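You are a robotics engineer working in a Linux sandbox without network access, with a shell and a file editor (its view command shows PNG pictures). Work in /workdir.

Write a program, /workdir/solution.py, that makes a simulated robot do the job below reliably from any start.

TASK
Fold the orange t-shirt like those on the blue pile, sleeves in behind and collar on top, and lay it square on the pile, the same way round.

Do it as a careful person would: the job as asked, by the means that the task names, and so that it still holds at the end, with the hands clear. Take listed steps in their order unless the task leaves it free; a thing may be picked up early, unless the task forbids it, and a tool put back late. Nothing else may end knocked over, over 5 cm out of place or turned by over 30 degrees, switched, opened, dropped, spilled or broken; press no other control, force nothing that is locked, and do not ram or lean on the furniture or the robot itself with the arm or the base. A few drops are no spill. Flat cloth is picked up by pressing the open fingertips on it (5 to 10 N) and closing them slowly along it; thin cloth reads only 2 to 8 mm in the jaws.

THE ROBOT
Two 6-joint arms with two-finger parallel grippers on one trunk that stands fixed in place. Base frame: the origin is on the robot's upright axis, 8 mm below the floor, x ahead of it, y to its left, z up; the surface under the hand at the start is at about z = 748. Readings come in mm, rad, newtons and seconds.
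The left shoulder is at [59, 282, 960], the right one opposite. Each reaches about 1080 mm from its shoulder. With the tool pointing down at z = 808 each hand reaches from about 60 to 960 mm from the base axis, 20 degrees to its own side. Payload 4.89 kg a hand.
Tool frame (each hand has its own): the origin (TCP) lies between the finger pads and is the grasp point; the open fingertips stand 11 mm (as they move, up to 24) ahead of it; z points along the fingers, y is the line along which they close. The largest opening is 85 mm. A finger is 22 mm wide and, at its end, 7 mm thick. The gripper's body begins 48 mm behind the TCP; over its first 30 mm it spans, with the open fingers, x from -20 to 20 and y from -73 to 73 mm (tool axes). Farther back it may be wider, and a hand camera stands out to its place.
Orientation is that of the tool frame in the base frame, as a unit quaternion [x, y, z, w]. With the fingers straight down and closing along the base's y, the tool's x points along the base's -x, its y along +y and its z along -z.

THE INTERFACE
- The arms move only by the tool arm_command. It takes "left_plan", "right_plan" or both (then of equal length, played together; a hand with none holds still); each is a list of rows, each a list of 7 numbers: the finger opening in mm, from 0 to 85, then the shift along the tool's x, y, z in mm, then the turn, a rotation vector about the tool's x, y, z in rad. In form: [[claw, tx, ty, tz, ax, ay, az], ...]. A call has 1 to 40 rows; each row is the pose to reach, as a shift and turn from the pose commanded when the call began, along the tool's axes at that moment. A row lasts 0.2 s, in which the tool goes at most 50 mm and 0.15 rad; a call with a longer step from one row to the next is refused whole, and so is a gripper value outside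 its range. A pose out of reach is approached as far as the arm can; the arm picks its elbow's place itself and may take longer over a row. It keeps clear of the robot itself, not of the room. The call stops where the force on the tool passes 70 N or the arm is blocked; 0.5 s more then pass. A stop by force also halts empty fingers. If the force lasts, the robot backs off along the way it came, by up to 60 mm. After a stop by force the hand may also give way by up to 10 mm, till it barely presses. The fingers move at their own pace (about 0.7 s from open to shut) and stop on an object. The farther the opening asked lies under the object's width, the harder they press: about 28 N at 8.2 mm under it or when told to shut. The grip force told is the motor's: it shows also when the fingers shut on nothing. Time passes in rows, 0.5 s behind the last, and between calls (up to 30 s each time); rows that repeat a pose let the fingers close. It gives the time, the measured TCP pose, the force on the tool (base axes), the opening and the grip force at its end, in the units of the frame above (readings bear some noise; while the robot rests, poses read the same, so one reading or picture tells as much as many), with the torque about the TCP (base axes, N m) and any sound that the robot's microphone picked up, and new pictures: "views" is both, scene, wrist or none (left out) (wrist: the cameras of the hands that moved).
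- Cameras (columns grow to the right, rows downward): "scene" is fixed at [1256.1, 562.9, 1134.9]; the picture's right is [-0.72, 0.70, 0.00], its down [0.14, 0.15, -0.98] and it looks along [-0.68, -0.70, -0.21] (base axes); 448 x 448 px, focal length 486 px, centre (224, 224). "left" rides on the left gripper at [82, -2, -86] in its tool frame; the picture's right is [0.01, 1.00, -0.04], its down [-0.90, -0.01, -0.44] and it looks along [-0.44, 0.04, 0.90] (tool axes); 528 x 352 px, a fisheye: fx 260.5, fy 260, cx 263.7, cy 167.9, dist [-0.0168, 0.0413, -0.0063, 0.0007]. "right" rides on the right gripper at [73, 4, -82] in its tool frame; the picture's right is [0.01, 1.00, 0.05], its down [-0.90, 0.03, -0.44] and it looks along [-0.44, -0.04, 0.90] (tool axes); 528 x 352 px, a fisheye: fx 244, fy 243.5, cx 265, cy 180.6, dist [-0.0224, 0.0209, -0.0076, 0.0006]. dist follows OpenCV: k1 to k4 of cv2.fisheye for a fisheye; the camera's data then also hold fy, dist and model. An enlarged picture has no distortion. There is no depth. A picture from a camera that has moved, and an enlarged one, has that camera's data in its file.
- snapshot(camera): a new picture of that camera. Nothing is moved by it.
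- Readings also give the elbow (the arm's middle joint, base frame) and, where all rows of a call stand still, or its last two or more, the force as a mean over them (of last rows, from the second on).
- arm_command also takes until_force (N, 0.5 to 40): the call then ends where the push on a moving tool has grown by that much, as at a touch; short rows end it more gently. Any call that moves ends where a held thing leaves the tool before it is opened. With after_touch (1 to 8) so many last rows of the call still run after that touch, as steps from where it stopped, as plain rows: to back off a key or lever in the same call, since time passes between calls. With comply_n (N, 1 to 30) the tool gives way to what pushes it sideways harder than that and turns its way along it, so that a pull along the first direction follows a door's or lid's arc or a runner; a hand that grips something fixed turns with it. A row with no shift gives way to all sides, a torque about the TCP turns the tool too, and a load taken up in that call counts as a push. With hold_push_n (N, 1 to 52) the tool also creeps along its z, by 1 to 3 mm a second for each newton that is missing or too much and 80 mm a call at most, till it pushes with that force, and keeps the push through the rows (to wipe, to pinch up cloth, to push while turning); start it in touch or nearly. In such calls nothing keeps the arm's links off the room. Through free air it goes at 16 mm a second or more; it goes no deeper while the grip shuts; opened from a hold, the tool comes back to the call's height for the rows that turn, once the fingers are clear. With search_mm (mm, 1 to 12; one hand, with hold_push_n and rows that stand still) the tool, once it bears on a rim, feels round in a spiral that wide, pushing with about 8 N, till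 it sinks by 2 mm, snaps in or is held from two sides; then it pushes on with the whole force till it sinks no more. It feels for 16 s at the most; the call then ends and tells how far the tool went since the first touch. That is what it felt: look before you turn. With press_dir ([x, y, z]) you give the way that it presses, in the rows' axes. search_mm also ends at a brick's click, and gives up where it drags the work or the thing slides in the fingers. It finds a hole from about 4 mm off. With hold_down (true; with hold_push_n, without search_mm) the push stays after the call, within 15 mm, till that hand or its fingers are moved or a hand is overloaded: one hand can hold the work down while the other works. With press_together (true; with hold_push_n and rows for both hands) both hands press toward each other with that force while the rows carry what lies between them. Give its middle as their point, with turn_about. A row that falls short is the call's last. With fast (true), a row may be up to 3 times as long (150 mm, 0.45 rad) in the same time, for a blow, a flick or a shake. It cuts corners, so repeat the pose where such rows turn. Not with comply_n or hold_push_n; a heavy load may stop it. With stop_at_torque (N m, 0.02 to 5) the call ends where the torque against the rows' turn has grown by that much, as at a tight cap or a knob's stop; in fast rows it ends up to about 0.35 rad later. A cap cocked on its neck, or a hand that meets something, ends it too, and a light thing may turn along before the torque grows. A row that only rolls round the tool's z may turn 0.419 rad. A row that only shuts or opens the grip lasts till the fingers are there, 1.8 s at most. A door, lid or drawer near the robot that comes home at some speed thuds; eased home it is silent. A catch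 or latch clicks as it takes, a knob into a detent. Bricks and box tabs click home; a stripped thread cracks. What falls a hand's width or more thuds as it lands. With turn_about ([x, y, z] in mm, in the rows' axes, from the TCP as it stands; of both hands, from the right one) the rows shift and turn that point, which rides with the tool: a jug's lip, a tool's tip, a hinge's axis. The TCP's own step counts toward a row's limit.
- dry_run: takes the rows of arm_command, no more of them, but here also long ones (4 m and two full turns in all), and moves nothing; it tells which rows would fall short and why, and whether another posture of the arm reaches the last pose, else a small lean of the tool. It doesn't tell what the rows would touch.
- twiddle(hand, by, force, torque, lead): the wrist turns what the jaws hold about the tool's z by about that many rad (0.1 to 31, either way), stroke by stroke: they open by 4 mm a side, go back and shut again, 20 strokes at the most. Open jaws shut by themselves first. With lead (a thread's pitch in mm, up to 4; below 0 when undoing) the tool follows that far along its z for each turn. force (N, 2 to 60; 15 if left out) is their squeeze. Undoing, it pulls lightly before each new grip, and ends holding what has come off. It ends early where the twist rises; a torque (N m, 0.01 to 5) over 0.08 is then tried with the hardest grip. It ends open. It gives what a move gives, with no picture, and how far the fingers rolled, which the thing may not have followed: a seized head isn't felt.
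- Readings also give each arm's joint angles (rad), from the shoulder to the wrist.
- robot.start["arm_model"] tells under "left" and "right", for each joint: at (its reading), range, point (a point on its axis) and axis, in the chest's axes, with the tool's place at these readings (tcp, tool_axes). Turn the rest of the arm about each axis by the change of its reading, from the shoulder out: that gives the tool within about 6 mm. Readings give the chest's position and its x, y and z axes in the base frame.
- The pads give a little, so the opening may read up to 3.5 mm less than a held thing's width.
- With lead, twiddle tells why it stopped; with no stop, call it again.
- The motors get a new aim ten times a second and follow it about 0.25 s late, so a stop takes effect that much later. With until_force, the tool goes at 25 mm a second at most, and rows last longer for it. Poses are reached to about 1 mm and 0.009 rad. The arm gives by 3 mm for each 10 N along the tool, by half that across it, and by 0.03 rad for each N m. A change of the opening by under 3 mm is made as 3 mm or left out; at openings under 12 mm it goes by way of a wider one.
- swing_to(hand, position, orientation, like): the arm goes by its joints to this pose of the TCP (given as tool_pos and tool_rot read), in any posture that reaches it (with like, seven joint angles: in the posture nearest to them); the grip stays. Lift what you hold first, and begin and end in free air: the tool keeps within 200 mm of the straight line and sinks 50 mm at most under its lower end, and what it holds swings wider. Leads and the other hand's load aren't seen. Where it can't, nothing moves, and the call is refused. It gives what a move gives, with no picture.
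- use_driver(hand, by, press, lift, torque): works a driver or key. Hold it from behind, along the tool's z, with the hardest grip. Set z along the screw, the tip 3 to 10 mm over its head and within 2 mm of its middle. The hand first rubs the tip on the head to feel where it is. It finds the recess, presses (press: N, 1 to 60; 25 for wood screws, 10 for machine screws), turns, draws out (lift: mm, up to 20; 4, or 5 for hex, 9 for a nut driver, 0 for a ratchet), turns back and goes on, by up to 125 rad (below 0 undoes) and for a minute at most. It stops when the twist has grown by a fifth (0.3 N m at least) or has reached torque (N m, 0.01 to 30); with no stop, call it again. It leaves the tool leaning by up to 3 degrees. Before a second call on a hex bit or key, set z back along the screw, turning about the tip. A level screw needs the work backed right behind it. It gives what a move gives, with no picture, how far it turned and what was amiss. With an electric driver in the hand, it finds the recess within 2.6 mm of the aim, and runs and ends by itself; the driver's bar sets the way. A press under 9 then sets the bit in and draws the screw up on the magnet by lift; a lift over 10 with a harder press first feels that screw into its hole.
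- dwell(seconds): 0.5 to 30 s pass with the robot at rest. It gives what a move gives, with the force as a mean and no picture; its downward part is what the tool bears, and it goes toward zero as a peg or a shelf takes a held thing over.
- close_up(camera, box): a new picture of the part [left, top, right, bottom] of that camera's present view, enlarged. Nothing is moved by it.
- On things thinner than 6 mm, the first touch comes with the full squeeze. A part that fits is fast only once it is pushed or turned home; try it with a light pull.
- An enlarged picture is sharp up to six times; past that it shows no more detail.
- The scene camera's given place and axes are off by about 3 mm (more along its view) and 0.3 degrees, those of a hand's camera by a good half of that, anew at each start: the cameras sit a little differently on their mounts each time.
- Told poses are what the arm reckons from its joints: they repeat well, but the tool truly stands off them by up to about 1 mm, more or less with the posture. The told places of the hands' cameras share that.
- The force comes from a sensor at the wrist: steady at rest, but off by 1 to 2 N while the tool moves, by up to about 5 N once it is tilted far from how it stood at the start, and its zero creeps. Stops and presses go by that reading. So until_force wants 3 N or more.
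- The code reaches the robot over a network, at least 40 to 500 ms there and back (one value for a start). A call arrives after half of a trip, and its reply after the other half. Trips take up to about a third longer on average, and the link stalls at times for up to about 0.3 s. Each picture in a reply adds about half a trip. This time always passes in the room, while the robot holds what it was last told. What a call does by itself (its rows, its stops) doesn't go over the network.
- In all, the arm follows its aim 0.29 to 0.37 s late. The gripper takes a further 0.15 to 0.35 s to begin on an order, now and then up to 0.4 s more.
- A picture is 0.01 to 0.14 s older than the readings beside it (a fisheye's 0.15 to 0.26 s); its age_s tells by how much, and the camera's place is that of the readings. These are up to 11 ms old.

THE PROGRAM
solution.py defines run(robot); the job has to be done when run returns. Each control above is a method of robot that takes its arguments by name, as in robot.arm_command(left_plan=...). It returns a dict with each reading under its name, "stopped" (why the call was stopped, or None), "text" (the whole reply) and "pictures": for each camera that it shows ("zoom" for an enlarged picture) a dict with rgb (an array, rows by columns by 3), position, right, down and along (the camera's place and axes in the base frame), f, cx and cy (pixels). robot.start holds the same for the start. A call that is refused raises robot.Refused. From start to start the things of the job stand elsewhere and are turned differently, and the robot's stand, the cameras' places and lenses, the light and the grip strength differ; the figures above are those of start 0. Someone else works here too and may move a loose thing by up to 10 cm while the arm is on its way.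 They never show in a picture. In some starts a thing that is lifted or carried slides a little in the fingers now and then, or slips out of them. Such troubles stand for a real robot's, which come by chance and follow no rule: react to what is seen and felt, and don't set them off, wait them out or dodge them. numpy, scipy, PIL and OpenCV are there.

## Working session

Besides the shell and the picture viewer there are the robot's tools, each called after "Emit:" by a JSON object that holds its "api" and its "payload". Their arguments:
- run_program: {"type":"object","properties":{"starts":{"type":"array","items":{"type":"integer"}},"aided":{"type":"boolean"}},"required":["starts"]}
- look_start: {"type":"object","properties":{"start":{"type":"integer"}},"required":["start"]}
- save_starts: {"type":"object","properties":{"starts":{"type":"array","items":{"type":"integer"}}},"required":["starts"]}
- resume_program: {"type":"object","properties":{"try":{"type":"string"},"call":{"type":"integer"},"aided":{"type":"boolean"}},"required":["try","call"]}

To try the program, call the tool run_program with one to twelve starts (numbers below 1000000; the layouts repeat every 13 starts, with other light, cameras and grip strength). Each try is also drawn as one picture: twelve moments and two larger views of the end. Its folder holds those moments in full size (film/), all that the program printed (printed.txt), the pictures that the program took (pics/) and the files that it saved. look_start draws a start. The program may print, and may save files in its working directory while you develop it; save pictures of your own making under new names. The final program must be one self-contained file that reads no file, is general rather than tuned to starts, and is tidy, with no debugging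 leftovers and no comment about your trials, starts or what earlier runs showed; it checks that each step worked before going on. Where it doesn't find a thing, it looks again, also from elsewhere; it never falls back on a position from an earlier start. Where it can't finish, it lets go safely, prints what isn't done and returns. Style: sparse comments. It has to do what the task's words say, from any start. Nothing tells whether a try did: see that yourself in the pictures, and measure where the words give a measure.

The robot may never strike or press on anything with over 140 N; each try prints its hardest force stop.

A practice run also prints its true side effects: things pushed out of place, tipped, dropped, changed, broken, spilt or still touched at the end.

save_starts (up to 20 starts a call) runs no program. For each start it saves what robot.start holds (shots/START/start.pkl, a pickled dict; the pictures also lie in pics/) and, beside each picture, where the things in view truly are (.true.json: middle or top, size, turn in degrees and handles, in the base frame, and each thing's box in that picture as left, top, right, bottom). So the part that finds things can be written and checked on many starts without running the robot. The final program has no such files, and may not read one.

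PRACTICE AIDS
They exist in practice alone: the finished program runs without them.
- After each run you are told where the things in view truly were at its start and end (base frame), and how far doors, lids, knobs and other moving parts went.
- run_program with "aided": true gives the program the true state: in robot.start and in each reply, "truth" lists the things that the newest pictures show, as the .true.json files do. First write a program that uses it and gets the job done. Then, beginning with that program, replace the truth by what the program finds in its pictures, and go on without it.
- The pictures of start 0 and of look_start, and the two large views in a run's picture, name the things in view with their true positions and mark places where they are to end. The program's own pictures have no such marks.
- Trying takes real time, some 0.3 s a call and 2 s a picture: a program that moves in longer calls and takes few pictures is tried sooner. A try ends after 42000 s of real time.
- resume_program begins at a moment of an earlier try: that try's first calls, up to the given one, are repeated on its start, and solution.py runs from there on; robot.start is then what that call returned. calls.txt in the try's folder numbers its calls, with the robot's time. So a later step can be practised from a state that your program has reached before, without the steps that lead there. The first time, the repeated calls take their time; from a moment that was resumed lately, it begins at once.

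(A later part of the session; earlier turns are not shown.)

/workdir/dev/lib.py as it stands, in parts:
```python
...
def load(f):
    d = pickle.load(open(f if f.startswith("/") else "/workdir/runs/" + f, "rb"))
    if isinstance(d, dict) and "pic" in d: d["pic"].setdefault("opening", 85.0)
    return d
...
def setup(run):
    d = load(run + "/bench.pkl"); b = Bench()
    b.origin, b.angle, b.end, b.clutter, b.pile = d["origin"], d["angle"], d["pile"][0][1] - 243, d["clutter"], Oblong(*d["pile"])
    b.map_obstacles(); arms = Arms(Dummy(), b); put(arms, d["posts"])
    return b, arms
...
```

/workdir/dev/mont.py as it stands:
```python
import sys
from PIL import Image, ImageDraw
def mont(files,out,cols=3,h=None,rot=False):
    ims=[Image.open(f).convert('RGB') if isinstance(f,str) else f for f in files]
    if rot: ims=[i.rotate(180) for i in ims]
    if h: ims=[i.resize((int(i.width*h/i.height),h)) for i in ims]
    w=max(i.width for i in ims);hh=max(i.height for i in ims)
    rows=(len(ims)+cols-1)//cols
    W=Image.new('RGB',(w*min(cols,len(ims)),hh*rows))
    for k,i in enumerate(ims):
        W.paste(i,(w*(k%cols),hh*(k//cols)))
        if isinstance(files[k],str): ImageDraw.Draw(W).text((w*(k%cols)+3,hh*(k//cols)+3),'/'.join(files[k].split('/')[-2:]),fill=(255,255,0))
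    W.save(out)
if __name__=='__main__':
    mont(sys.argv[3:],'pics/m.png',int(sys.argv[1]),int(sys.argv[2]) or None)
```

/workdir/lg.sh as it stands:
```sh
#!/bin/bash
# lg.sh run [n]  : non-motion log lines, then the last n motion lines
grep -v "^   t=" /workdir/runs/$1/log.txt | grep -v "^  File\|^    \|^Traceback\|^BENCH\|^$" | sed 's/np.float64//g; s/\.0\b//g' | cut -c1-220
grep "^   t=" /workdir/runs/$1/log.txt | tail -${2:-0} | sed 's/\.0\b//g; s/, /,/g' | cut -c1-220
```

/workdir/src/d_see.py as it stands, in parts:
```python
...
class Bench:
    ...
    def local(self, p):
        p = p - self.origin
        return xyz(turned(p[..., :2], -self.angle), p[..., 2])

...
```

```bash
cd /workdir; cat src/h_job.py; cat dev/hooks.py; cat dev/t9.py dev/p.py; cat /tmp/c.py
```

```text
# ---------------------------------------------------------------- the job

class Job:
    """Each step begins with a fresh look. The shirt is folded face down, with its collar toward the robot."""

    def __init__(self, robot):
        self.bench = Bench()
        self.arms = Arms(robot, self.bench)
        self.eyes = Eyes(robot, self.arms, self.bench)
        self.hands = Hands(self.arms, self.bench)
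        self.step, self.sides, self.half = self.survey, [], None
        self.heap_turned, self.shakes = False, 0

    def survey(self):
        self.eyes.find_bench()
        self.half = self.bench.pile.size[1] / 2 - 2
        self.step = self.spread

    def spread(self):
        sight = self.eyes.look()
        frame = sight.fit(PATTERN)
        known = sight.match(frame) > 0.3
        collar = known and sight.match(frame, SHOULDERS) > 0.55
        face_up = collar and sight.neckline(frame) > 0.21
        flat = collar and sight.match(frame) > 0.55 and sight.inside(frame.place(TRUNK)).min() > 4 - 4 * self.shakes
        askew = wrap(np.pi - frame.angle)
        mark(f"m={sight.match(frame):.2f} h={sight.match(frame, HEM):.2f} s={sight.match(frame, SHOULDERS):.2f} n={sight.neckline(frame):.2f} t={sight.inside(frame.place(TRUNK)).min():.0f}\n", (frame.place(PATTERN), (0, 255, 0), 1))
        if face_up and abs(frame.angle) > 0.8:
            self.hands.swivel(sight, -frame.angle)
        elif flat and not face_up and abs(askew) < 0.5:
            self.sides = []
            self.fold_side(sight, sight.spine(self.half, []))
        elif flat and not face_up and abs(askew) < 1.5:
            self.hands.swivel(sight, askew)
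        elif known and sight.match(frame, HEM) > 0.5 and abs(frame.angle) < 1.9:
            self.shake_out(sight, frame, [(-LENGTH, BODY), (-LENGTH, -BODY)], 1)
        elif collar and abs(askew) < 1.5:
            self.shake_out(sight, frame, [(-42, 125), (-42, -125)], -1)
        else:
            self.open_heap(sight)

    def open_heap(self, sight):
        arms, hands, tips = self.arms, self.hands, sight.tips()
        frame = Frame(sight.middle, 0.0)
        if norm(tips[0] - tips[1]) < 330 and not self.heap_turned:
            after = Frame(np.array([140.0, self.bench.lane]), wrap(np.pi / 2 - bearing(tips[0] - tips[1])))
            legs = arms.easiest([way for h in HANDS for way in hands.plan_slide({h: sight.middle}, frame, after, 85.0)])
            self.heap_turned = True
            if legs:
                return hands.slide(legs, 50.0)
        self.shake_out(sight, frame, frame.own(tips), 0)

    def shake_out(self, sight, frame, points, inward):
        """Hangs the shirt up by two points of the frame and lays it out again.

        Inward is 1 at the hem, -1 at the shoulders and 0 where the points are just the ends of a bundle.
        """
        hands = self.hands
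        points = np.array(points, float)
        grips = frame.own(np.array([sight.snap(p, INSET) for p in frame.place(points)]))
        mark(f"hold {inward}", (frame.place(grips), (255, 0, 0), 5))

        def overhang(f):
            return max(0.0, 14 - f.place(points)[:, 0].min())

        def plan(f):
            pair = f.place(grips)
            pair = dict(zip(HANDS, pair[np.argsort(-self.bench.world(xyz(pair, 0.0))[:, 1] - pair[:, 1])]))
            if not overhang(f) and all(self.arms.spare(h, p) > 0 for h, p in pair.items()):
                middle = f.place(frame.own(sight.middle))
                return hands.plan_hold(pair, {h: inward * towards(f.angle) if inward else unit(middle - p)
                                              for h, p in pair.items()})

        legs = plan(frame)
        if legs is None:
            return hands.bring(sight, frame, lambda f: max(0, 50 - hands.reach(f.place(grips)))
                               + 2 * max(0, 45 - f.place(points)[:, 0].min()), plan)
        widest = {1: 2 * (BODY - INSET) + 6, -1: 260.0, 0: 500.0}[inward]
        hands.lay_out(hands.hold_up(legs, widest), 450.0)
        self.heap_turned, self.shakes = False, self.shakes + 1

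    def fold_on(self):
        """Checks the side folds by the shirt's width, and makes the next fold."""
        sight = self.eyes.look(8.0)
        for sides in (self.sides, self.sides[:-1]):
            frame = sight.spine(self.half, sides)
            waist, chest = sight.edges(frame, range(-240, -401, -40)), sight.edges(frame, range(-70, -191, -30))
            misfit = waist[1] + waist[-1] - (2 * BODY - len(sides) * (BODY - self.half))
            mark(f"{misfit.round().astype(int).tolist()}{[chest[s].max() for s in sides]}\n".replace(" ", ""), (frame.place([(a, b * self.half) for a in range(0, -440, -8) for b in (-1, 0, 1)]), (0, 255, 0), 1))
            if sides and abs(misfit).max() < 35 and all(chest[side].max() < self.half + 35 for side in sides):
                self.sides = sides
                return (self.fold_side if len(sides) < 2 else self.fold_half)(sight, frame)
        self.step = self.spread

    def fold_side(self, sight, frame):
        hands, moves = self.hands, {}
        for side in {1, -1} - set(self.sides):
            moves[side] = []
            for point, height, slack in (((-128, 235), 16.0 + 8 * len(self.sides), 2), ((22 - LENGTH, BODY), 11.0, 9)):
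                a, b = frame.own(sight.snap(frame.place(np.multiply(point, [1, side])), INSET))
                moves[side].append(((a, b), (a, side * (2 * self.half + slack) - b), height))

        def paths(f, side):
            return [arc(f.place(start), f.place(end), height) for start, end, height in moves[side]]

        def lack(f):
            return max(0, 30 - max(hands.reach(paths(f, side)) for side in moves)) + 0.6 * max(0, 20 - f.origin[0])

        def plan(f):
            for side in sorted(moves, key=lambda side: -hands.reach(paths(f, side))):
                legs = hands.plan_fold(paths(f, side))
                if legs:
                    return side, legs

        found = plan(frame)
        if found is None:
            mark("bring")
            return hands.bring(sight, frame, lack, plan)
        mark("side", ([found[1][k][h].tip for h in HANDS for k in (2, -1)], (255, 0, 0), 5))
        self.sides.append(found[0])
        self.step = self.fold_on
        hands.fold(found[1], 12.0)

    def fold_half(self, sight, frame):
        hands, hem = self.hands, sight.hem(frame)
        across = [side * (edge[0] - 16) for side, edge in sight.edges(frame, [-75]).items()]
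        starts = np.array([(np.clip(sight.extent(frame, (-90, b), (1, 0)) - 103, -55, -28), b) for b in across])
        ends = hem + starts * [-1, 1] - [12, np.mean(across)]

        def paths(f, drag):
            return [arc(f.place(start), f.place(end), 22.0, drag) for start, end in zip(starts, ends)]

        def drags(f):
            """The pulls that bring the hem within reach, best first; the fold should stay on the bench."""
            crease = f.place(hem + [200, 0])[0]
            return sorted(np.arange(0.0, crease + 40, 15.0), key=lambda drag: max(0, 45 - hands.reach(paths(f, drag)))
                          + 0.3 * abs(crease - drag - 90))

        def lack(f):
            return max(0, 20 - hands.reach(paths(f, drags(f)[0]))) + 2 * max(0, 55 - f.place(starts)[:, 0].min())

        def plan(f):
            for drag in drags(f)[:4] if f.place(starts)[:, 0].min() > 33 else ():
                legs = hands.plan_fold(paths(f, drag), opening=46.0, dip=0.15, slack=0.3)
                if legs:
                    return legs, f._replace(origin=f.place([drag, 0]))

        def drift():
            off = self.eyes.glance(drawn.place(hem)).hem(drawn) - hem
            mark(f"drift {off.round()}"); peek(hands, "top", ("scene", "left", "right"))
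            return turned(off, drawn.angle) * (abs(off) < [70, 35]).all()

        found = plan(frame)
        if found is None:
            mark("bring")
            return hands.bring(sight, frame, lack, plan)
        mark("half", (frame.place(np.vstack([starts, ends])), (255, 0, 0), 5))
        legs, drawn = found
        self.step = self.press
        if not hands.fold(legs, 28.0, drift, 2.8):
            self.step = self.fold_on

    def press(self):
        """Checks the folded shirt's shape, and presses its creases."""
        sight, pile = self.eyes.look(12.0), self.bench.pile
        packet = sight.oblong(pile.angle)
        mark(f"{packet.size.round()} {packet.angle:.2f} {sight.area / packet.size.prod():.2f}")
        if (abs(packet.size - pile.size) > 45).any():
            self.step = self.spread
            return
        crease = 20 - packet.size[0] / 2
        self.step = self.put_on_pile
        self.hands.pat(packet, [(crease, -48, 8), (crease, 48, 8), (20, 35, 11), (20, -35, 11)])

    def put_on_pile(self):
        self.eyes.look_at_pile()
        hands, sight, pile = self.hands, self.eyes.look(12.0), self.bench.pile
        packet = sight.oblong(pile.angle)
        frame, excess = Frame(packet.middle, packet.angle), packet.size - pile.size
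        mark(f"{packet.size.round()} {frame.angle:.2f}"); peek(hands, "packet", ("scene",))
        side, inset = -np.sign(pile.own(frame.origin)[1]), np.clip(10 + excess[1] / 2, 16, 28)
        grip = frame.own(sight.snap(frame.place([frame.own(sight.middle)[0] - 4, side * packet.size[1] / 2]), inset))
        goal = pile.place(grip + [min(0, excess[0] / 2 - 4), -side * 6])

        def lack(f):
            along, across = abs(pile.own(f.origin))
            return max(0, along - 25) + 2 * max(0, 290 - across) + 300 * max(0, abs(wrap(f.angle - pile.angle)) - 0.1)

        def plan(f):
            return lack(f) < 40 and hands.plan_stack(f, grip, inset, goal)

        legs = plan(frame)
        if not legs:
            mark("bring")
            return hands.bring(sight, frame, lack, plan, 25.0)
        hands.stack(legs)
        self.step = self.inspect
        self.inspect(); self.step = self.inspect
        length, width = pile.size / 2
        hands.pat(pile, [(grip[0], side * (width - 48), 12), (length - 38, side * 42, 8), (length - 38, -side * 42, 8)], pile.height)

    def inspect(self):
        grid, rgb, seen = self.eyes.view_pile(15.0)
        sight = self.eyes.silhouette(grid, [(rgb, seen)])
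        final(self, sight)
        self.step = None


def run(robot):
    job, setbacks = Job(robot), 0
    for _ in range(40):
        try:
            job.step()
        except (Setback, robot.Refused) as trouble:
            print(f"Setback: {trouble}")
            setbacks += 1
            job.hands.put_down()
        if job.step is None or setbacks > 3 or job.arms.reply["t"] > 560:
            break


# ---- dev hooks
import pickle, time
_T0 = time.time()
_N = [0]; _L = [0]
_pic = Eyes.picture
def _picture(self, hand, wide=None, points=None):
    keep = {}
    class R:
        def __getattr__(s, name):
            def f(**k):
                keep["r"] = getattr(robot, name)(**k)
                return keep["r"]
            return f
    robot, self.robot = self.robot, R()
    try:
        pic = _pic(self, hand, wide, points)
    finally:
        self.robot = robot
    _N[0] += 1
    tr = keep["r"].get("truth")
    tr = (tr["things"] if isinstance(tr, dict) else tr) if tr else []
    self.truth = next((o for o in tr if o["name"].startswith("orange")), getattr(self, "truth", None))
    pickle.dump({"pic": pic, "truth": tr, "origin": self.bench.origin, "angle": self.bench.angle}, open(f"p{_N[0]:03d}_{hand}{'' if wide is None else '_z'}.pkl", "wb"))
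    return pic
Eyes.picture = _picture
_LOG = open("log.txt", "w")
def dbg(*a):
    print(*a, file=_LOG, flush=True)
_send = Arms.send
def _send2(self, rows, options):
    try:
        return _send(self, rows, options)
    except Setback as e:
        dbg("   SETBACK", str(e)[:120], [l[:160] for l in self.reply["text"].split("\n") if "out of reach" in l])
        raise
    finally:
        r = self.reply
        dbg(f"   t={r['t']} real={time.time()-_T0:.0f} n={len(rows)}", *[f"{h[0]}: {self.now(h).tip.round(1).tolist()} y={self.now(h).yaw:.2f} ln={self.now(h).lean.round(2).tolist()} e={norm(self.sent[h][0]-self.measured(h)[0]):.1f} F={r[h+'_ft_force']} o={r[h+'_opening']}" for h in HANDS],
            [l[:100] for l in r["text"].split("\n") if "sound" in l or "heard" in l] or "")
Arms.send = _send2
def save_img(name, im):
    cv2.imwrite(name + ".png", np.ascontiguousarray(np.clip(im, 0, 255).astype(np.uint8)[::-1, ::-1, ::-1]))
def save_map(eyes, name="map"):
    b = eyes.bench
    pics, shirt = eyes.scan()
    im = np.mean([b.from_above(p, b.grid, 0.0)[0] * (0.5 + 0.5 * b.from_above(p, b.grid, 0.0)[1][..., None]) for p in pics], 0)
    for m, c in ((shirt, (255, 0, 255)), (b.clutter, (255, 0, 0)), (b.pile.inside(b.grid.points) > 0, (255, 255, 0)), (b.grid.points[..., 0] > 0, (0, 255, 0)), (norm(b.grid.points - b.pile.place([90, 0])) < 12, (255, 255, 0))):
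        im[m & ~ndimage.binary_erosion(m)] = c
    save_img(name, im)
def guarded(f):
    def run(robot):
        import traceback
        try:
            f(robot)
        except Exception as e:
            dbg(traceback.format_exc())
            tb = traceback.extract_tb(e.__traceback__)
            print("EXC", type(e).__name__, str(e)[:100], [f"{t.name}:{t.lineno}" for t in tb[1:]])
    return run
_look = Eyes.look
def _look2(self, *a):
    s = _look(self, *a); _L[0] = _N[0]
    tr = getattr(self, "truth", None)
    t = self.bench.local(np.array(tr["own_corners"] + [tr["neck"]], float)) if tr else None
    pickle.dump({"low": s.grid.low, "mask": s.mask, "n": _N[0], "truth": t, "open": tr and tr["lies_open"], "t": self.arms.reply["t"], "clutter": self.bench.clutter, "lane": self.bench.lane, "top": tr and tr["top_z"] - self.bench.origin[2]}, open(f"look{_N[0]:03d}.pkl", "wb"))
    dbg("LOOK", _N[0], "area", s.area, "open", tr and tr["lies_open"], "top", tr and round(tr["top_z"] - self.bench.origin[2]), "lane", self.bench.lane, None if t is None else t.round().astype(int).tolist())
    return s
Eyes.look = _look2
def save_bench(eyes):
    bench = eyes.bench
    pickle.dump(dict(origin=bench.origin, angle=bench.angle, end=bench.end, clutter=bench.clutter, pile=tuple(bench.pile), posts={h: tuple(a) for h, a in eyes.posts.items()}), open("bench.pkl", "wb"))
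    dbg("BENCH", bench.origin.round(1), bench.angle, bench.pile)
def restore(eyes, run):
    d = pickle.load(open(f"/workdir/runs/{run}/bench.pkl", "rb")); b = eyes.bench
    b.origin, b.angle, b.end, b.clutter, b.pile = d["origin"], d["angle"], d["pile"][0][1] - 243, d["clutter"], Oblong(*d["pile"])
    eyes.posts = {h: Aim(*a) for h, a in d["posts"].items()}
    b.map_obstacles(); save_bench(eyes)
def peek(hands, tag, cams=("scene", "right")):
    for c in cams:
        r = hands.arms.robot.snapshot(camera=c)
        cv2.imwrite(f"k_{int(hands.arms.reply['t']):04d}_{tag}_{c}.png", np.ascontiguousarray(r["pictures"][c]["rgb"][..., ::-1]))
    tr = r.get("truth")
    tr = (tr["things"] if isinstance(tr, dict) else tr) if tr else []
    dbg("PEEK", tag, [(o["name"][:8], hands.bench.local(np.array(o["centre"], float)).round().astype(int).tolist(), o.get("top_z") if o["name"].startswith("or") else "") for o in tr if "shirt" in o["name"]])

def mark(text, *items):
    dbg("MARK", text.strip())
    f = f"mark{_L[0]:03d}.pkl"
    import os
    old = pickle.load(open(f, "rb")) if os.path.exists(f) else ([], "")
    pickle.dump((old[0] + [(np.array(p), c, r) for p, c, r in items], old[1] + text + ("" if text.endswith("\n") else " ")), open(f, "wb"))
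def final(job, sight):
    pile = job.bench.pile; p = pile.own(sight.outline); ob = fit_oblong(sight.outline, 0)
    im = sight.views[0][0].copy(); m = pile.inside(sight.grid.points) > 0; im[m & ~ndimage.binary_erosion(m)] = (0, 255, 255)
    import os; first = not os.path.exists("final0.png")
    h = job.eyes.pile_hand(); g = Grid(pile.middle - 160, pile.middle + 160, 0.8); z = job.eyes.picture(h, job.eyes.picture(h), xyz(g.points[::399, ::399].reshape(-1, 2), pile.height))
    im = job.bench.from_above(z, g, pile.height + 15)[0]; m = pile.inside(g.points) > 0; im[m & ~ndimage.binary_erosion(m)] = (0, 255, 255); tr = getattr(job.eyes, "truth", None)
    save_img("final0" if first else "final", im); peek(job.hands, "end", ("scene",))
    t = f"FINAL far/left {(p.max(0) - pile.size / 2).round()} near/right {(-p.min(0) - pile.size / 2).round()} size {ob.size.round()} turn {np.degrees(wrap(ob.angle - pile.angle)):.0f}"
    t += f" top {tr['top_z'] - job.bench.origin[2] - pile.height:.0f}" if tr else ""
    dbg(t); first or print(t)
_survey = Job.survey
def _survey2(self):
    _survey(self); save_bench(self.eyes)
Job.survey = _survey2
PEEKS = False
_jaws = Hands.jaws
def _jaws2(self, hands, opening):
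    if PEEKS and opening > 0: peek(self, "held", tuple(hands))
    _jaws(self, hands, opening)
    if PEEKS and opening > 0: peek(self, "open", tuple(hands))
Hands.jaws = _jaws2

def run(robot):
    job = Job(robot); restore(job.eyes, RUN); job.half = job.bench.pile.size[1] / 2 - 2
    job.step, job.sides, job.shakes = getattr(job, STEP), SIDES, 2
    for _ in range(12):
        job.step()
        if job.step is None or job.step.__name__ == STOP: break
RUN, STEP, SIDES, STOP, PEEKS = "032_start4", "spread", [], "", True
exec(open('/workdir/dev/lib.py').read())
import re
names="tip f+ f- cam g1 g2 wrist knuck a fa1 fa2 fa3 b elbow up".split()
pat=re.compile(r"l: (\[.*?\]) y=(\S+) ln=(\[.*?\]).*r: (\[.*?\]) y=(\S+) ln=(\[.*?\])")
rows=[]
for d in sorted(glob.glob('/workdir/runs/0[123]*')):
    run=d.split('/')[-1]
    try: b,arms=setup(run); L=open(d+'/log.txt').read().split('\n')
    except Exception as e: continue
    on=False
    for k,l in enumerate(L):
        on|=l.startswith("BENCH")
        m=pat.search(l)
        if not m or not on: continue
        v=[eval(x) for x in m.groups()]
        B=[arms.shape(h,np.array(v[3*i],float),v[3*i+1],np.array(v[3*i+2],float))[0] for i,h in enumerate(HANDS)]
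        gap=norm(B[0][:,None]-B[1])-RADII[:,None]-RADII
        o=np.argsort(gap.ravel())[:3]
        rows.append((gap.min(),"HIT" if "meet the other" in L[k-1] else "",run,l.split()[0],[f"{names[i//15]}-{names[i%15]}:{gap.ravel()[i]:.0f}" for i in o]))
rows.sort(key=lambda r:r[0]); last=None
for r in rows:
    if (r[1] or r[0]<8) and r[4]!=last: print(*r[1:])
    last=r[4]
```

```bash
cd /workdir; cat dev/lib.py; for s in 110 112 114; do echo == $s; ./lg.sh 035_start$s; done; python3 /tmp/c.py | tail -40
```

```text
import glob, pickle, sys
exec("".join(open(f).read() for f in sorted(glob.glob("/workdir/src/*.py"))))
class Dummy:
    def __init__(s):
        s.start = {"left_tool_pos": [653, 282, 1068], "right_tool_pos": [653, -282, 1068], "left_tool_rot": [0, 1, 0, 0], "right_tool_rot": [0, 1, 0, 0], "left_opening": 85, "right_opening": 85}
def load(f):
    d = pickle.load(open(f if f.startswith("/") else "/workdir/runs/" + f, "rb"))
    if isinstance(d, dict) and "pic" in d: d["pic"].setdefault("opening", 85.0)
    return d
def put(arms, aims):
    for h, a in aims.items():
        arms.sent[h] = arms.pose(h, np.array(a[0], float), a[1], np.array(a[3], float))
PILES = {0:(751,-605,779,-101),1:(591,-539,766,-130),2:(956,-51,774,-57),3:(846,-297,776,-77),4:(742,-498,777,-95),5:(679,-598,772,-103),6:(714,-375,773,-98),7:(834,-314,780,-82),8:(866,-331,764,-78),9:(900,49,766,-58),10:(763,-537,780,-100),11:(739,-555,761,-92),12:(745,-614,767,-99)}
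sys.path.insert(0, '/workdir/dev')
from mont import mont
from PIL import Image
def draw(rgb, grid, items, label="", px=400):
    im = np.clip(rgb, 0, 255).astype(np.uint8)[::-1, ::-1].copy()
    H, W = im.shape[:2]
    def P(p):
        q = (np.asarray(p)[:2] - grid.low) / grid.cell
        return int(W - 1 - q[1]), int(H - 1 - q[0])
    for pts, col, r, *txt in items:
        for k, p in enumerate(np.atleast_2d(pts)):
            if len(p) < 2: continue
            cv2.circle(im, P(p), r, col, -1)
            if txt: cv2.putText(im, txt[0][k], (P(p)[0] + 5, P(p)[1]), 0, 0.7, col, 2)
    s = px / max(H, W)
    im = cv2.resize(im, None, fx=s, fy=s, interpolation=cv2.INTER_AREA)
    for k, l in enumerate(label.split("\n")):
        cv2.putText(im, l, (3, 13 + 14 * k), 0, 0.45, (0, 0, 0), 3); cv2.putText(im, l, (3, 13 + 14 * k), 0, 0.45, (255, 255, 0), 1)
    return Image.fromarray(im)
def setup(run):
    d = load(run + "/bench.pkl"); b = Bench()
    b.origin, b.angle, b.end, b.clutter, b.pile = d["origin"], d["angle"], d["pile"][0][1] - 243, d["clutter"], Oblong(*d["pile"])
    b.map_obstacles(); arms = Arms(Dummy(), b); put(arms, d["posts"])
    return b, arms
def explain(arms, legs):
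    pts, fault, cost = arms.plan(legs); print("fault", round(fault, 1), "cost", round(cost, 1))
    for p in pts:
        r = [arms.postures(h, p[h])[1:] for h in HANDS]
        o = max(0, -5 - arms.gaps(*[x[0].reshape(-1, 3).astype(np.float32) for x in r])[0, 0])
        if o + r[0][1] + r[1][1] > 1: print("  ", *[f"{h[0]} {p[h].tip.round()} y={p[h].yaw:.1f} {p[h].lean.round(2)} f={x[1][0]:.0f}" for h, x in zip(HANDS, r)], "ov", round(o))
BASES = {0:(-691,487,-524,-336),1:(-843,-9,-289,-641),2:(-319,479,-744,-245),3:(-437,466,-587,-360),4:(-573,465,-489,-370),5:(-664,445,-448,-367),6:(-567,316,-450,-516),7:(-485,435,-577,-400),8:(-455,503,-605,-323),9:(-331,359,-749,-370),10:(-679,418,-512,-405),11:(-538,545,-479,-293),12:(-644,523,-502,-305)}
class Mock(Dummy):
    def arm_command(s, **k):
        r = dict(s.arms.reply, stopped=None, text=""); s.rows = getattr(s, "rows", 0) + 3 + max(len(k.get(h + "_plan", [])) for h in HANDS)
        for h in HANDS:
            p, q = s.arms.sent[h]
            if h + "_plan" in k:
                row = k[h + "_plan"][-1]; p, q = p + q.apply(row[1:4]), q * Rot.from_rotvec(row[4:]); r[h + "_opening"] = max(row[0], 3)
            r[h + "_tool_pos"], r[h + "_tool_rot"], r[h + "_ft_force"] = p, q.as_quat(), [0, 0, 0]
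        return r
def mock(n):
    fs = [f for f in sorted(glob.glob("/workdir/runs/*/bench.pkl")) if int(f.split("start")[1].split("/")[0]) % 13 == n]
    if fs: b, _ = setup(fs[-1].split("/")[-2])
    else:
        l, r = np.array(BASES[n], float).reshape(2, 2); b = Bench(); b.angle = np.pi / 2 - bearing(l - r)
        b.origin = xyz(BASE["left"][:2] - turned(l, b.angle), 748.0); b.pile = Oblong(np.array([195., -380]), 0.0, np.array([221., 183]), 40.0); b.end = -623.
        b.clutter = (norm(b.grid.points - [90, 370]) < 28) | (norm(b.grid.points - [210, 340]) < 28) | (norm(b.grid.points - [210, 520]) < 90); b.map_obstacles()
    robot = Mock(); arms = robot.arms = Arms(robot, b); eyes = Eyes(robot, arms, b)
    eyes.posts = {h: eyes.post(h, np.array([40.0, 150 * SIDE[h], 530.0]), 560) for h in HANDS}; put(arms, eyes.posts)
    return b, arms, eyes
def synth(loop):
    g = Grid((-10, -450), (610, 450), 1.0); return Sight(g, filled(g, loop) & (g.points[..., 0] > 6))
def sight(run, n=-1):
    L = load(sorted(glob.glob(f"/workdir/runs/{run}/look*.pkl"))[n])
    return Sight(Grid(L["low"], L["low"] + np.array(L["mask"].shape) - 0.5, 1.0), L["mask"])
def rescan(run, upto=None):
    b, arms = setup(run); eyes = Eyes(None, arms, b); arms.move = lambda *a, **k: True
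    for f in sorted(glob.glob(f"/workdir/runs/{run}/look*.pkl"))[:upto]:
        n = load(f)["n"]; ps = {h: load(glob.glob(f"/workdir/runs/{run}/p{n - 3 + k:03d}_*")[0])["pic"] for k, h in enumerate(HANDS)}
        eyes.picture = lambda h: ps[h]; eyes.scan()
    return b, ps
def mapim(b, ps, label, px=600):
    im = np.mean([b.from_above(p, b.grid, 0.0)[0] * (0.5 + 0.5 * b.from_above(p, b.grid, 0.0)[1][..., None]) for p in ps.values()], 0)
    im[b.clutter & ~ndimage.binary_erosion(b.clutter, iterations=2)] = (255, 0, 0)
    return draw(im, b.grid, [], label, px)
def relook(f, z=5.0):
    L = load(f); d = f.rsplit("/", 1)[0]; g = Grid(L["low"], L["low"] + np.array(L["mask"].shape) - 0.5, 1.0)
    ds = [load(glob.glob(f"{d}/p{L['n'] - k:03d}_*")[0]) for k in (1, 0)]
    b = Bench(); b.origin, b.angle = ds[0]["origin"], ds[0]["angle"]
    return Eyes.silhouette(g, [b.from_above(x["pic"], g, z) for x in ds]), L
def looks(pat): return sorted(glob.glob(f"/workdir/runs/{pat}.pkl"))
== 110
LOOK 12 area 36388 open 0.24 top 74 lane 16 [[190, -2, 2], [169, 62, 2], [155, 101, 6], [224, -77, 1], [198, 121, 2]]
MARK m=0.18 h=0.00 s=0.50 n=0.14 t=-183
LOOK 16 area 39581 open 0.25 top 69 lane 16 [[129, 32, 2], [122, -37, 2], [113, -80, 6], [151, 119, 1], [50, -77, 2]]
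MARK m=0.20 h=0.00 s=0.50 n=0.10 t=-249
MARK hold 0
LOOK 20 area 129721 open 0.85 top 30 lane 16 [[189, 232, 2], [43, -19, 13], [280, -252, 12], [417, 139, 21], [420, -115, 28]]
MARK m=0.73 h=0.98 s=1.00 n=0.20 t=-36
MARK hold 1
LOOK 24 area 133770 open 0.96 top 32 lane 16 [[467, 173, 9], [459, -139, 8], [118, -210, 10], [140, 206, 32], [38, 27, 2]]
MARK m=0.74 h=0.65 s=0.90 n=0.11 t=-45
MARK hold -1
LOOK 28 area 133615 open 0.95 top 26 lane -46 [[60, 179, 3], [65, -131, 13], [401, -213, 7], [348, 174, 24], [490, 25, 2]]
MARK m=0.77 h=1.00 s=0.74 n=0.05 t=-19
MARK hold 1
LOOK 32 area 145441 open 0.96 top 27 lane 16 [[428, 114, 10], [453, -197, 7], [111, -289, 10], [86, 118, 18], [19, -57, 2]]
MARK m=0.79 h=1.00 s=0.94 n=0.07 t=19
MARK side
LOOK 36 area 101487 open 0.67 top 34 lane 16 [[432, 105, 12], [448, -99, 11], [98, -8, 18], [88, 112, 17], [21, -63, 2]]
MARK [-14,-14,-15,-15,-10][(69.5)]
MARK side
   SETBACK a pose is out of reach ['right hand out of reach, approached as far as the arm can: row 3 (row 3: the arm would meet the other arm; short by 20 mm and 0.017 rad)']
LOOK 40 area 101282 open 0.67 top 34 lane 16 [[433, 98, 18], [449, -91, 11], [98, -7, 18], [86, 113, 15], [21, -62, 2]]
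MARK [57,55,53,53,55][(84.5),(199.5)]
MARK [-15,-13,-15,-18,-14][(71.5)]
MARK side
   SETBACK a pose is out of reach ['left hand out of reach, approached as far as the arm can: row 26 (row 26: the arm would meet the other arm; short by 13 mm and 0.017 rad)']
LOOK 44 area 101358 open 0.67 top 34 lane 16 [[433, 98, 18], [449, -91, 11], [98, -7, 18], [86, 113, 15], [21, -62, 2]]
MARK [56,55,53,52,56][(83.5),(200.5)]
MARK [-14,-14,-16,-18,-15][(72.5)]
MARK side
   SETBACK a pose is out of reach ['right hand out of reach, approached as far as the arm can: row 3 (row 3: the arm would meet the other arm; short by 15 mm and 0 rad)']
LOOK 48 area 100918 open 0.66 top 34 lane 16 [[434, 91, 28], [451, -72, 11], [98, -2, 18], [82, 119, 18], [21, -57, 2]]
MARK [56,53,50,49,49][(85.5),(197.5)]
MARK [-14,-15,-18,-20,-20][(74.5)]
MARK side
   SETBACK a pose is out of reach ['right hand out of reach, approached as far as the arm can: row 3 (row 3: the arm would meet the other arm; short by 3 mm and 0 rad)']
   SETBACK a pose is out of reach ['right hand out of reach, approached as far as the arm can: row 2 (row 2: the arm would meet the other arm; short by 8 mm and 0 rad)']
<run_path>.Setback: a pose is out of reach
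During handling of the above exception, another exception occurred:
<run_path>.Setback: a pose is out of reach
== 112
LOOK 12 area 35923 open 0.24 top 73 lane 64 [[187, -13, 1], [176, 54, 2], [168, 95, 6], [209, -92, 1], [213, 108, 2]]
MARK m=0.18 h=0.00 s=0.50 n=0.18 t=-164
LOOK 16 area 38206 open 0.26 top 57 lane 64 [[126, 93, 2], [124, 13, 1], [119, -28, 7], [154, 173, 1], [70, -29, 2]]
MARK m=0.19 h=0.00 s=0.50 n=0.12 t=-257
MARK hold 0
LOOK 20 area 129339 open 0.84 top 28 lane 64 [[204, 275, 2], [64, 29, 13], [275, -194, 12], [430, 199, 11], [435, -53, 14]]
MARK m=0.52 h=0.85 s=1.00 n=0.14 t=-20
MARK hold 1
LOOK 24 area 142766 open 0.94 top 27 lane 64 [[455, 224, 9], [455, -90, 5], [109, -112, 24], [140, 273, 27], [30, 81, 2]]
MARK m=0.81 h=1.00 s=0.90 n=0.14 t=15
MARK side
LOOK 28 area 107466 open 0.71 top 41 lane 64 [[453, 80, 24], [457, -85, 5], [111, -112, 24], [129, 42, 15], [32, 84, 2]]
MARK [-2,-3,-6,-6,-12][(85.5)]
MARK bring
LOOK 32 area 108675 open 0.73 top 29 lane 64 [[443, 223, 21], [455, 59, 5], [115, 27, 24], [128, 185, 15], [33, 226, 2]]
MARK [4,3,1,-5,-6][(88.5)]
MARK side
   SETBACK a pose is out of reach ['right hand out of reach, approached as far as the arm can: row 2 (row 2: the arm would meet the other arm; short by 22 mm and 0 rad)']
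LOOK 36 area 73148 open 0.56 top 48 lane -50 [[447, 215, 19], [455, 152, 13], [137, 203, 29], [123, 176, 12], [34, 224, 2]]
MARK [25,23,24,16,-179][(104.5),(99.5)]
MARK [-41,-43,-43,-49,-102][(61.5)]
LOOK 40 area 85464 open 0.56 top 48 lane -50 [[447, 215, 19], [455, 152, 13], [137, 203, 29], [123, 176, 12], [34, 224, 2]]
MARK m=0.31 h=0.51 s=0.47 n=0.27 t=-101
MARK hold 0
LOOK 44 area 69865 open 0.56 top 48 lane 4 [[460, 221, 12], [466, 159, 13], [149, 221, 28], [135, 194, 12], [48, 246, 2]]
MARK m=0.31 h=1.00 s=0.00 n=0.00 t=-174
MARK hold 1
LOOK 48 area 111447 open 0.73 top 25 lane 4 [[187, 146, 16], [379, 216, 17], [327, -100, 11], [92, -77, 11], [329, -180, 2]]
MARK m=0.44 h=0.44 s=0.78 n=0.08 t=-36
MARK hold 0
LOOK 52 area 96253 open 0.61 top 29 lane 4 [[279, 40, 16], [443, 216, 19], [184, 119, 5], [406, -256, 17], [243, -124, 2]]
MARK m=0.42 h=0.04 s=1.00 n=0.44 t=-130
LOOK 56 area 94692 open 0.62 top 29 lane 64 [[155, -40, 18], [80, 199, 19], [36, -57, 4], [475, -63, 16], [283, -143, 2]]
MARK m=0.43 h=0.00 s=1.00 n=0.27 t=-175
LOOK 60 area 87794 open 0.59 top 36 lane 64 [[235, -24, 16], [12, 96, 19], [189, -138, 5], [408, 238, 16], [386, 30, 2]]
MARK m=0.33 h=0.00 s=1.00 n=0.18 t=-163
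MARK hold 0
LOOK 64 area 129455 open 0.86 top 34 lane 64 [[115, 204, 13], [116, -107, 10], [436, -175, 10], [420, 290, 13], [498, 69, 2]]
MARK m=0.62 h=0.99 s=1.00 n=0.21 t=-20
MARK hold 1
== 114
LOOK 12 area 37075 open 0.24 top 73 lane 76 [[229, -2, 1], [185, 48, 1], [156, 79, 5], [290, -58, 0], [187, 114, 1]]
MARK m=0.18 h=0.00 s=0.50 n=0.17 t=-202
LOOK 16 area 38440 open 0.25 top 67 lane 76 [[136, 91, 1], [125, 23, 1], [116, -19, 5], [159, 177, 0], [58, -16, 1]]
MARK m=0.19 h=0.00 s=0.50 n=0.12 t=-252
MARK hold 0
LOOK 20 area 127010 open 0.84 top 23 lane 76 [[176, 281, 1], [38, 32, 11], [239, -171, 11], [394, 201, 17], [448, -44, 18]]
MARK m=0.46 h=0.93 s=1.00 n=0.13 t=-26
MARK hold 1
LOOK 24 area 141482 open 0.94 top 19 lane 76 [[443, 245, 8], [473, -65, 6], [119, -93, 18], [104, 291, 1], [38, 52, 1]]
MARK m=0.85 h=1.00 s=0.92 n=0.07 t=-7
MARK hold -1
LOOK 28 area 135619 open 0.9 top 25 lane 76 [[46, 207, 1], [79, -98, 9], [374, -126, 1], [295, 253, 0], [475, 93, 1]]
MARK m=0.61 h=1.00 s=1.00 n=0.16 t=-10
MARK hold 1
LOOK 32 area 133018 open 0.88 top 39 lane 76 [[460, 217, 4], [472, -40, 8], [136, -119, 19], [130, 228, 17], [55, 56, 1]]
MARK m=0.66 h=0.90 s=1.00 n=0.08 t=4
MARK side
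LOOK 36 area 105753 open 0.71 top 31 lane 76 [[461, 219, 5], [464, 31, 13], [125, 98, 19], [130, 228, 17], [53, 57, 1]]
MARK [2,2,0,-6,-9][(84.5)]
MARK bring
LOOK 40 area 107119 open 0.72 top 30 lane 76 [[417, 153, 4], [434, -34, 13], [91, 0, 19], [84, 134, 17], [26, -50, 1]]
MARK [6,6,1,-1,-7][(80.5)]
MARK side
   SETBACK a pose is out of reach ['left hand out of reach, approached as far as the arm can: row 3 (row 3: the arm would meet the other arm; short by 15 mm and 0 rad)']
LOOK 44 area 79553 open 0.54 top 37 lane 76 [[431, 62, 13], [434, -34, 13], [92, 1, 13], [126, -45, 14], [27, -45, 1]]
MARK [12,13,13,16,13][(93.5),(96.5)]
MARK bring
LOOK 48 area 80002 open 0.54 top 37 lane 76 [[447, 66, 9], [449, -35, 13], [102, 3, 13], [135, -43, 14], [35, -43, 1]]
MARK [10,9,9,13,15][(93.5),(93.5)]
MARK half
MARK drift [-22.   8.]
PEEK top [('orange t', [104, -36, 47], 923), ('folded b', [198, -309, 31], ''), ('folded b', [209, -317, 9], '')]
LOOK 54 area 40560 open 0.28 top 45 lane 76 [[274, 25, 4], [268, -71, 9], [223, 12, 31], [202, -40, 5], [301, -12, 1]]
MARK [222. 198.] 0.14 0.92
LOOK 59 area 41047 open 0.28 top 40 lane 76 [[274, 25, 4], [268, -71, 9], [223, 13, 29], [201, -41, 5], [301, -12, 1]]
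MARK [224. 198.] 0.14
PEEK packet [('orange t', [191, -27, 12], 789)]
PEEK end [('orange t', [182, -312, 55], 832), ('folded b', [198, -309, 31], ''), ('folded b', [209, -317, 9], '')]
FINAL far/left [-9. 12.] near/right [ 6. 10.] size [214. 206.] turn 3 top 42
PEEK end [('orange t', [182, -312, 54], 830), ('folded b', [198, -309, 31], ''), ('folded b', [209, -317, 9], '')]
FINAL far/left [-9. 12.] near/right [ 6. 11.] size [214. 206.] turn 3 top 40
 032_start5 t=300.4 ['wrist-wrist:2', 'g1-g1:31', 'g2-g2:32']
 019_start29 t=240.3 ['wrist-knuck:2', 'g2-knuck:34', 'g1-knuck:78']
 032_start3 t=242.5 ['fa2-wrist:2', 'elbow-knuck:10', 'fa1-wrist:38']
 019_start29 t=247.1 ['g1-knuck:2', 'g2-knuck:7', 'f--knuck:28']
 035_start112 t=218.2 ['elbow-knuck:2', 'fa2-wrist:4', 'fa1-wrist:39']
 035_start110 t=344.4 ['knuck-g2:3', 'knuck-g1:13', 'knuck-wrist:22']
 031_start1 t=167.2 ['cam-f+:3', 'cam-g1:19', 'g1-f+:47']
HIT 035_start110 t=339.5 ['knuck-g2:3', 'knuck-g1:13', 'knuck-wrist:22']
 018_start29 t=238.1 ['knuck-g2:3', 'knuck-g1:17', 'knuck-wrist:19']
 032_start2 t=340.9 ['cam-cam:3', 'g1-cam:71', 'cam-g1:71']
 035_start106 t=347.6 ['wrist-wrist:3', 'g2-g2:39', 'g1-g1:43']
 035_start113 t=360.8 ['wrist-wrist:3', 'g2-g2:39', 'wrist-knuck:41']
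 032_start7 t=263.7 ['knuck-g2:3', 'knuck-g1:13', 'knuck-wrist:23']
 035_start107 t=205.5 ['elbow-knuck:4', 'fa2-wrist:10', 'fa3-wrist:42']
 035_start114 t=315.4 ['wrist-elbow:4', 'knuck-elbow:35', 'wrist-fa3:64']
HIT 035_start110 t=372.1 ['knuck-g2:5', 'knuck-g1:13', 'knuck-wrist:25']
 033_start4 t=197.1 ['knuck-elbow:5', 'wrist-fa3:12', 'wrist-fa2:17']
 032_start0 t=337.8 ['cam-g1:5', 'cam-g2:25', 'cam-f-:42']
 035_start112 t=219.7 ['fa2-wrist:5', 'elbow-knuck:5', 'fa1-wrist:39']
 032_start9 t=233.5 ['knuck-cam:5', 'wrist-cam:8', 'g2-cam:10']
 032_start2 t=700.4 ['cam-cam:5', 'g1-cam:73', 'cam-g1:73']
 032_start0 t=368.9 ['cam-g1:5', 'cam-g2:28', 'wrist-wrist:33']
 032_start4 t=289.9 ['cam-g1:6', 'cam-g2:23', 'cam-f+:42']
 034_start4 t=284.9 ['cam-g1:6', 'cam-g2:31', 'cam-f+:36']
 031_start1 t=175.1 ['cam-g2:6', 'cam-wrist:17', 'cam-knuck:38']
 035_start112 t=294.7 ['knuck-g2:6', 'knuck-g1:12', 'knuck-wrist:28']
HIT 035_start112 t=290.1 ['knuck-g2:7', 'knuck-g1:13', 'knuck-wrist:29']
 019_start29 t=236.9 ['wrist-knuck:7', 'g2-knuck:29', 'g1-knuck:67']
 035_start114 t=385.7 ['g1-knuck:7', 'f--knuck:21', 'g2-knuck:29']
 035_start105 t=287.3 ['wrist-wrist:7', 'knuck-wrist:24', 'g2-g2:43']
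 035_start116 t=228.7 ['wrist-knuck:7', 'g2-knuck:38', 'g1-knuck:81']
HIT 035_start110 t=369.0 ['knuck-g2:7', 'knuck-g1:12', 'knuck-wrist:30']
 035_start108 t=288.6 ['cam-g1:7', 'cam-g2:31', 'cam-f+:38']
 032_start10 t=232.9 ['g2-knuck:7', 'wrist-knuck:18', 'g1-knuck:25']
 032_start9 t=448.3 ['elbow-knuck:7', 'elbow-wrist:16', 'fa2-wrist:61']
 035_start111 t=271.7 ['wrist-wrist:7', 'knuck-wrist:33', 'g2-g2:43']
 035_start114 t=437.9 ['cam-g1:8', 'cam-g2:26', 'cam-f+:43']
 035_start116 t=280.9 ['cam-g1:8', 'cam-g2:30', 'wrist-wrist:35']
HIT 035_start114 t=381.6 ['g1-knuck:9', 'f--knuck:23', 'g2-knuck:30']
HIT 032_start2 t=256.9 ['elbow-wrist:14', 'elbow-knuck:59', 'up-knuck:66']
```

```bash
cd /workdir; cat > /tmp/pile.py <<'E'
exec(open('/workdir/dev/lib.py').read())
run=sys.argv[1]; b,arms=setup(run); last=None
for f in sorted(glob.glob(f'/workdir/runs/{run}/p0*.pkl')):
    d=load(f); t=[b.local(np.array(o['centre'],float)).round().astype(int).tolist() for o in d['truth'] if o['name'].startswith('folded')]
    if t and t!=last: print(f[-16:],t); last=t
E
python3 /tmp/pile.py 035_start112; python3 dev/looks.py 4 380 '035_start112' 5 14
```

```text
2/p007_right.pkl [[196, -318, 31], [206, -325, 10]]
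```

View /workdir/pics/m.png

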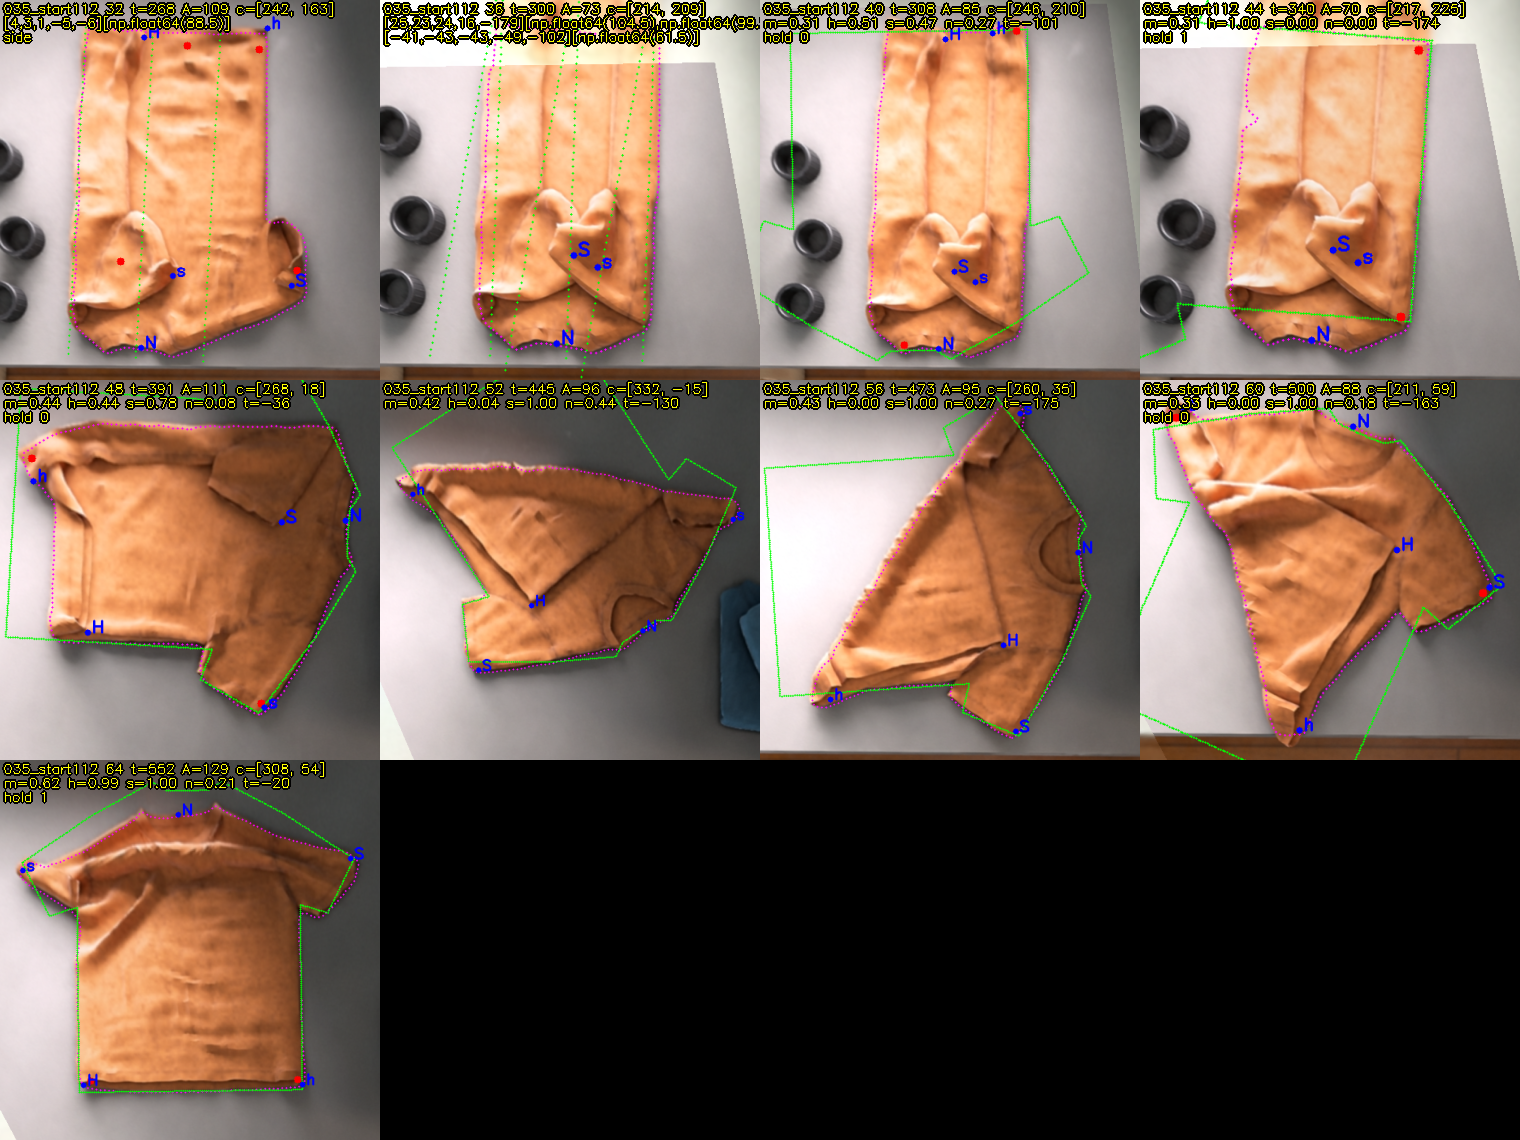

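```bash
cd /workdir; ls runs/035_start112 | head -100 | tr '\n' ' '; ./lg.sh 035_start112 14 | tail -14; cat runs/035_start112/printed.txt
```

```text
bench.pkl calls.txt film film.png log.txt look012.pkl look016.pkl look020.pkl look024.pkl look028.pkl look032.pkl look036.pkl look040.pkl look044.pkl look048.pkl look052.pkl look056.pkl look060.pkl look064.pkl mark012.pkl mark016.pkl mark020.pkl mark024.pkl mark028.pkl mark032.pkl mark036.pkl mark040.pkl mark044.pkl mark048.pkl mark052.pkl mark056.pkl mark060.pkl mark064.pkl p001_left.pkl p002_right.pkl p003_left.pkl p004_right.pkl p005_left.pkl p006_right.pkl p007_right.pkl p008_right.pkl p009_left.pkl p010_right.pkl p011_left_z.pkl p012_right_z.pkl p013_left.pkl p014_right.pkl p015_left_z.pkl p016_right_z.pkl p017_left.pkl p018_right.pkl p019_left_z.pkl p020_right_z.pkl p021_left.pkl p022_right.pkl p023_left_z.pkl p024_right_z.pkl p025_left.pkl p026_right.pkl p027_left_z.pkl p028_right_z.pkl p029_left.pkl p030_right.pkl p031_left_z.pkl p032_right_z.pkl p033_left.pkl p034_right.pkl p035_left_z.pkl p036_right_z.pkl p037_left.pkl p038_right.pkl p039_left_z.pkl p040_right_z.pkl p041_left.pkl p042_right.pkl p043_left_z.pkl p044_right_z.pkl p045_left.pkl p046_right.pkl p047_left_z.pkl p048_right_z.pkl p049_left.pkl p050_right.pkl p051_left_z.pkl p052_right_z.pkl p053_left.pkl p054_right.pkl p055_left_z.pkl p056_right_z.pkl p057_left.pkl p058_right.pkl p059_left_z.pkl p060_right_z.pkl p061_left.pkl p062_right.pkl p063_left_z.pkl p064_right_z.pkl pics printed.txt solution.py    t=547.9 real=3612 n=6 l: [404.6,64.2,99.6] y=-0.43 ln=[0.36,-0.15] e=0.6 F=[0.9,0.5,-1.3] o=50.4 r: [-269.3,-367,329.9] y=-0.72 ln=[-0,-0] e=0.1 F=[0,0,-0.1] o=26.3 
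   t=552 real=3615 n=15 l: [39.8,149.8,530] y=0.00 ln=[0.27,-0] e=0.3 F=[1,0.2,-2.6] o=85.3 r: [40.1,-149.9,529.9] y=0.00 ln=[0.26,0] e=0.2 F=[-0.7,1.3,-0.5] o=85.3 
   t=563.9 real=3635 n=19 l: [122,194,0.5] y=1.58 ln=[0.12,0] e=1.1 F=[0,0.1,1.7] o=25.9 r: [124,-99,0.5] y=1.58 ln=[0.12,0] e=1.3 F=[0,0.4,0.9] o=25.9 
   t=565.7 real=3659 n=1 l: [122,194,0.5] y=1.58 ln=[0.12,0] e=1.2 F=[0.2,0,1.9] o=2.5 r: [124,-99,0.5] y=1.58 ln=[0.12,0] e=1.6 F=[0.5,0.3,1.5] o=2.2 
   t=570 real=3707 n=16 l: [40,195.5,480] y=1.58 ln=[0,0] e=0.8 F=[0.8,0.1,-1.8] o=2.5 r: [40,-67.5,480] y=1.58 ln=[0,0] e=0.7 F=[0.4,0.1,-0.8] o=2.2 
   t=572.2 real=3727 n=6 l: [40,213,480] y=1.58 ln=[0,0] e=0.4 F=[0.7,-1,-1.5] o=2.5 r: [40,-85,480] y=1.58 ln=[0,0] e=0.4 F=[0.8,0.2,-0.2] o=2.2 
   t=573.5 real=3739 n=1 l: [30,213,480] y=1.58 ln=[0,0] e=0.7 F=[0.6,-0.8,-1.4] o=2.5 r: [30,-85,480] y=1.58 ln=[0,0] e=0.6 F=[0.7,0.4,-0.3] o=2.2 
   t=581 real=3812 n=32 l: [395,213,12] y=1.58 ln=[0.14,-0.04] e=1.1 F=[0.2,-0.3,-1.2] o=2.5 r: [395,-85,12] y=1.58 ln=[0.5,0.01] e=2.2 F=[-0.6,1,-0.1] o=2.2 
   t=582.9 real=3831 n=1 l: [395,213,12] y=1.58 ln=[0.14,-0.04] e=1 F=[0,0,-0.8] o=26.3 r: [395,-85,12] y=1.58 ln=[0.5,0.01] e=1.8 F=[-0.7,0.8,0] o=25.9 
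   t=584.7 real=3845 n=4 l: [410.8,213.4,101.7] y=1.58 ln=[0.13,-0.04] e=0.5 F=[0.6,0.1,-1.8] o=26.3 r: [411.4,-85.3,102.6] y=1.58 ln=[0.6,0.01] e=0.8 F=[-0.4,0.9,-0.2] o=25.9 
   t=590.3 real=3850 n=22 l: [350,64,30] y=-0.42 ln=[0.25,-0.11] e=0.7 F=[0.5,0.6,-0.8] o=50.4 r: [-269.1,-367.3,329.9] y=-0.72 ln=[0,0] e=0.2 F=[0.3,0.4,0.6] o=25.9 
   t=593.5 real=3861 n=11 l: [349.8,64,-1.1] y=-0.42 ln=[0.24,-0.11] e=0 F=[0.4,0.9,0.5] o=50.4 r: [-268.9,-367.2,329.8] y=-0.72 ln=[0,0] e=0 F=[0.3,0,0.2] o=25.9 
   t=594.8 real=3872 n=1 l: [350,64,-3.1] y=-0.42 ln=[0.24,-0.11] e=1.7 F=[0.5,1,2.5] o=50.8 r: [-268.9,-367.2,329.8] y=-0.72 ln=[0,0] e=0 F=[0.1,0.3,0.1] o=25.9 
   t=597.1 real=3890 n=6 l: [404.9,64.3,99.7] y=-0.42 ln=[0.36,-0.15] e=0.4 F=[0.8,1.1,-2] o=50.4 r: [-268.8,-367.2,329.8] y=-0.72 ln=[0,0] e=0 F=[0.3,0.1,0.2] o=25.9 
Setback: a pose is out of reach
```

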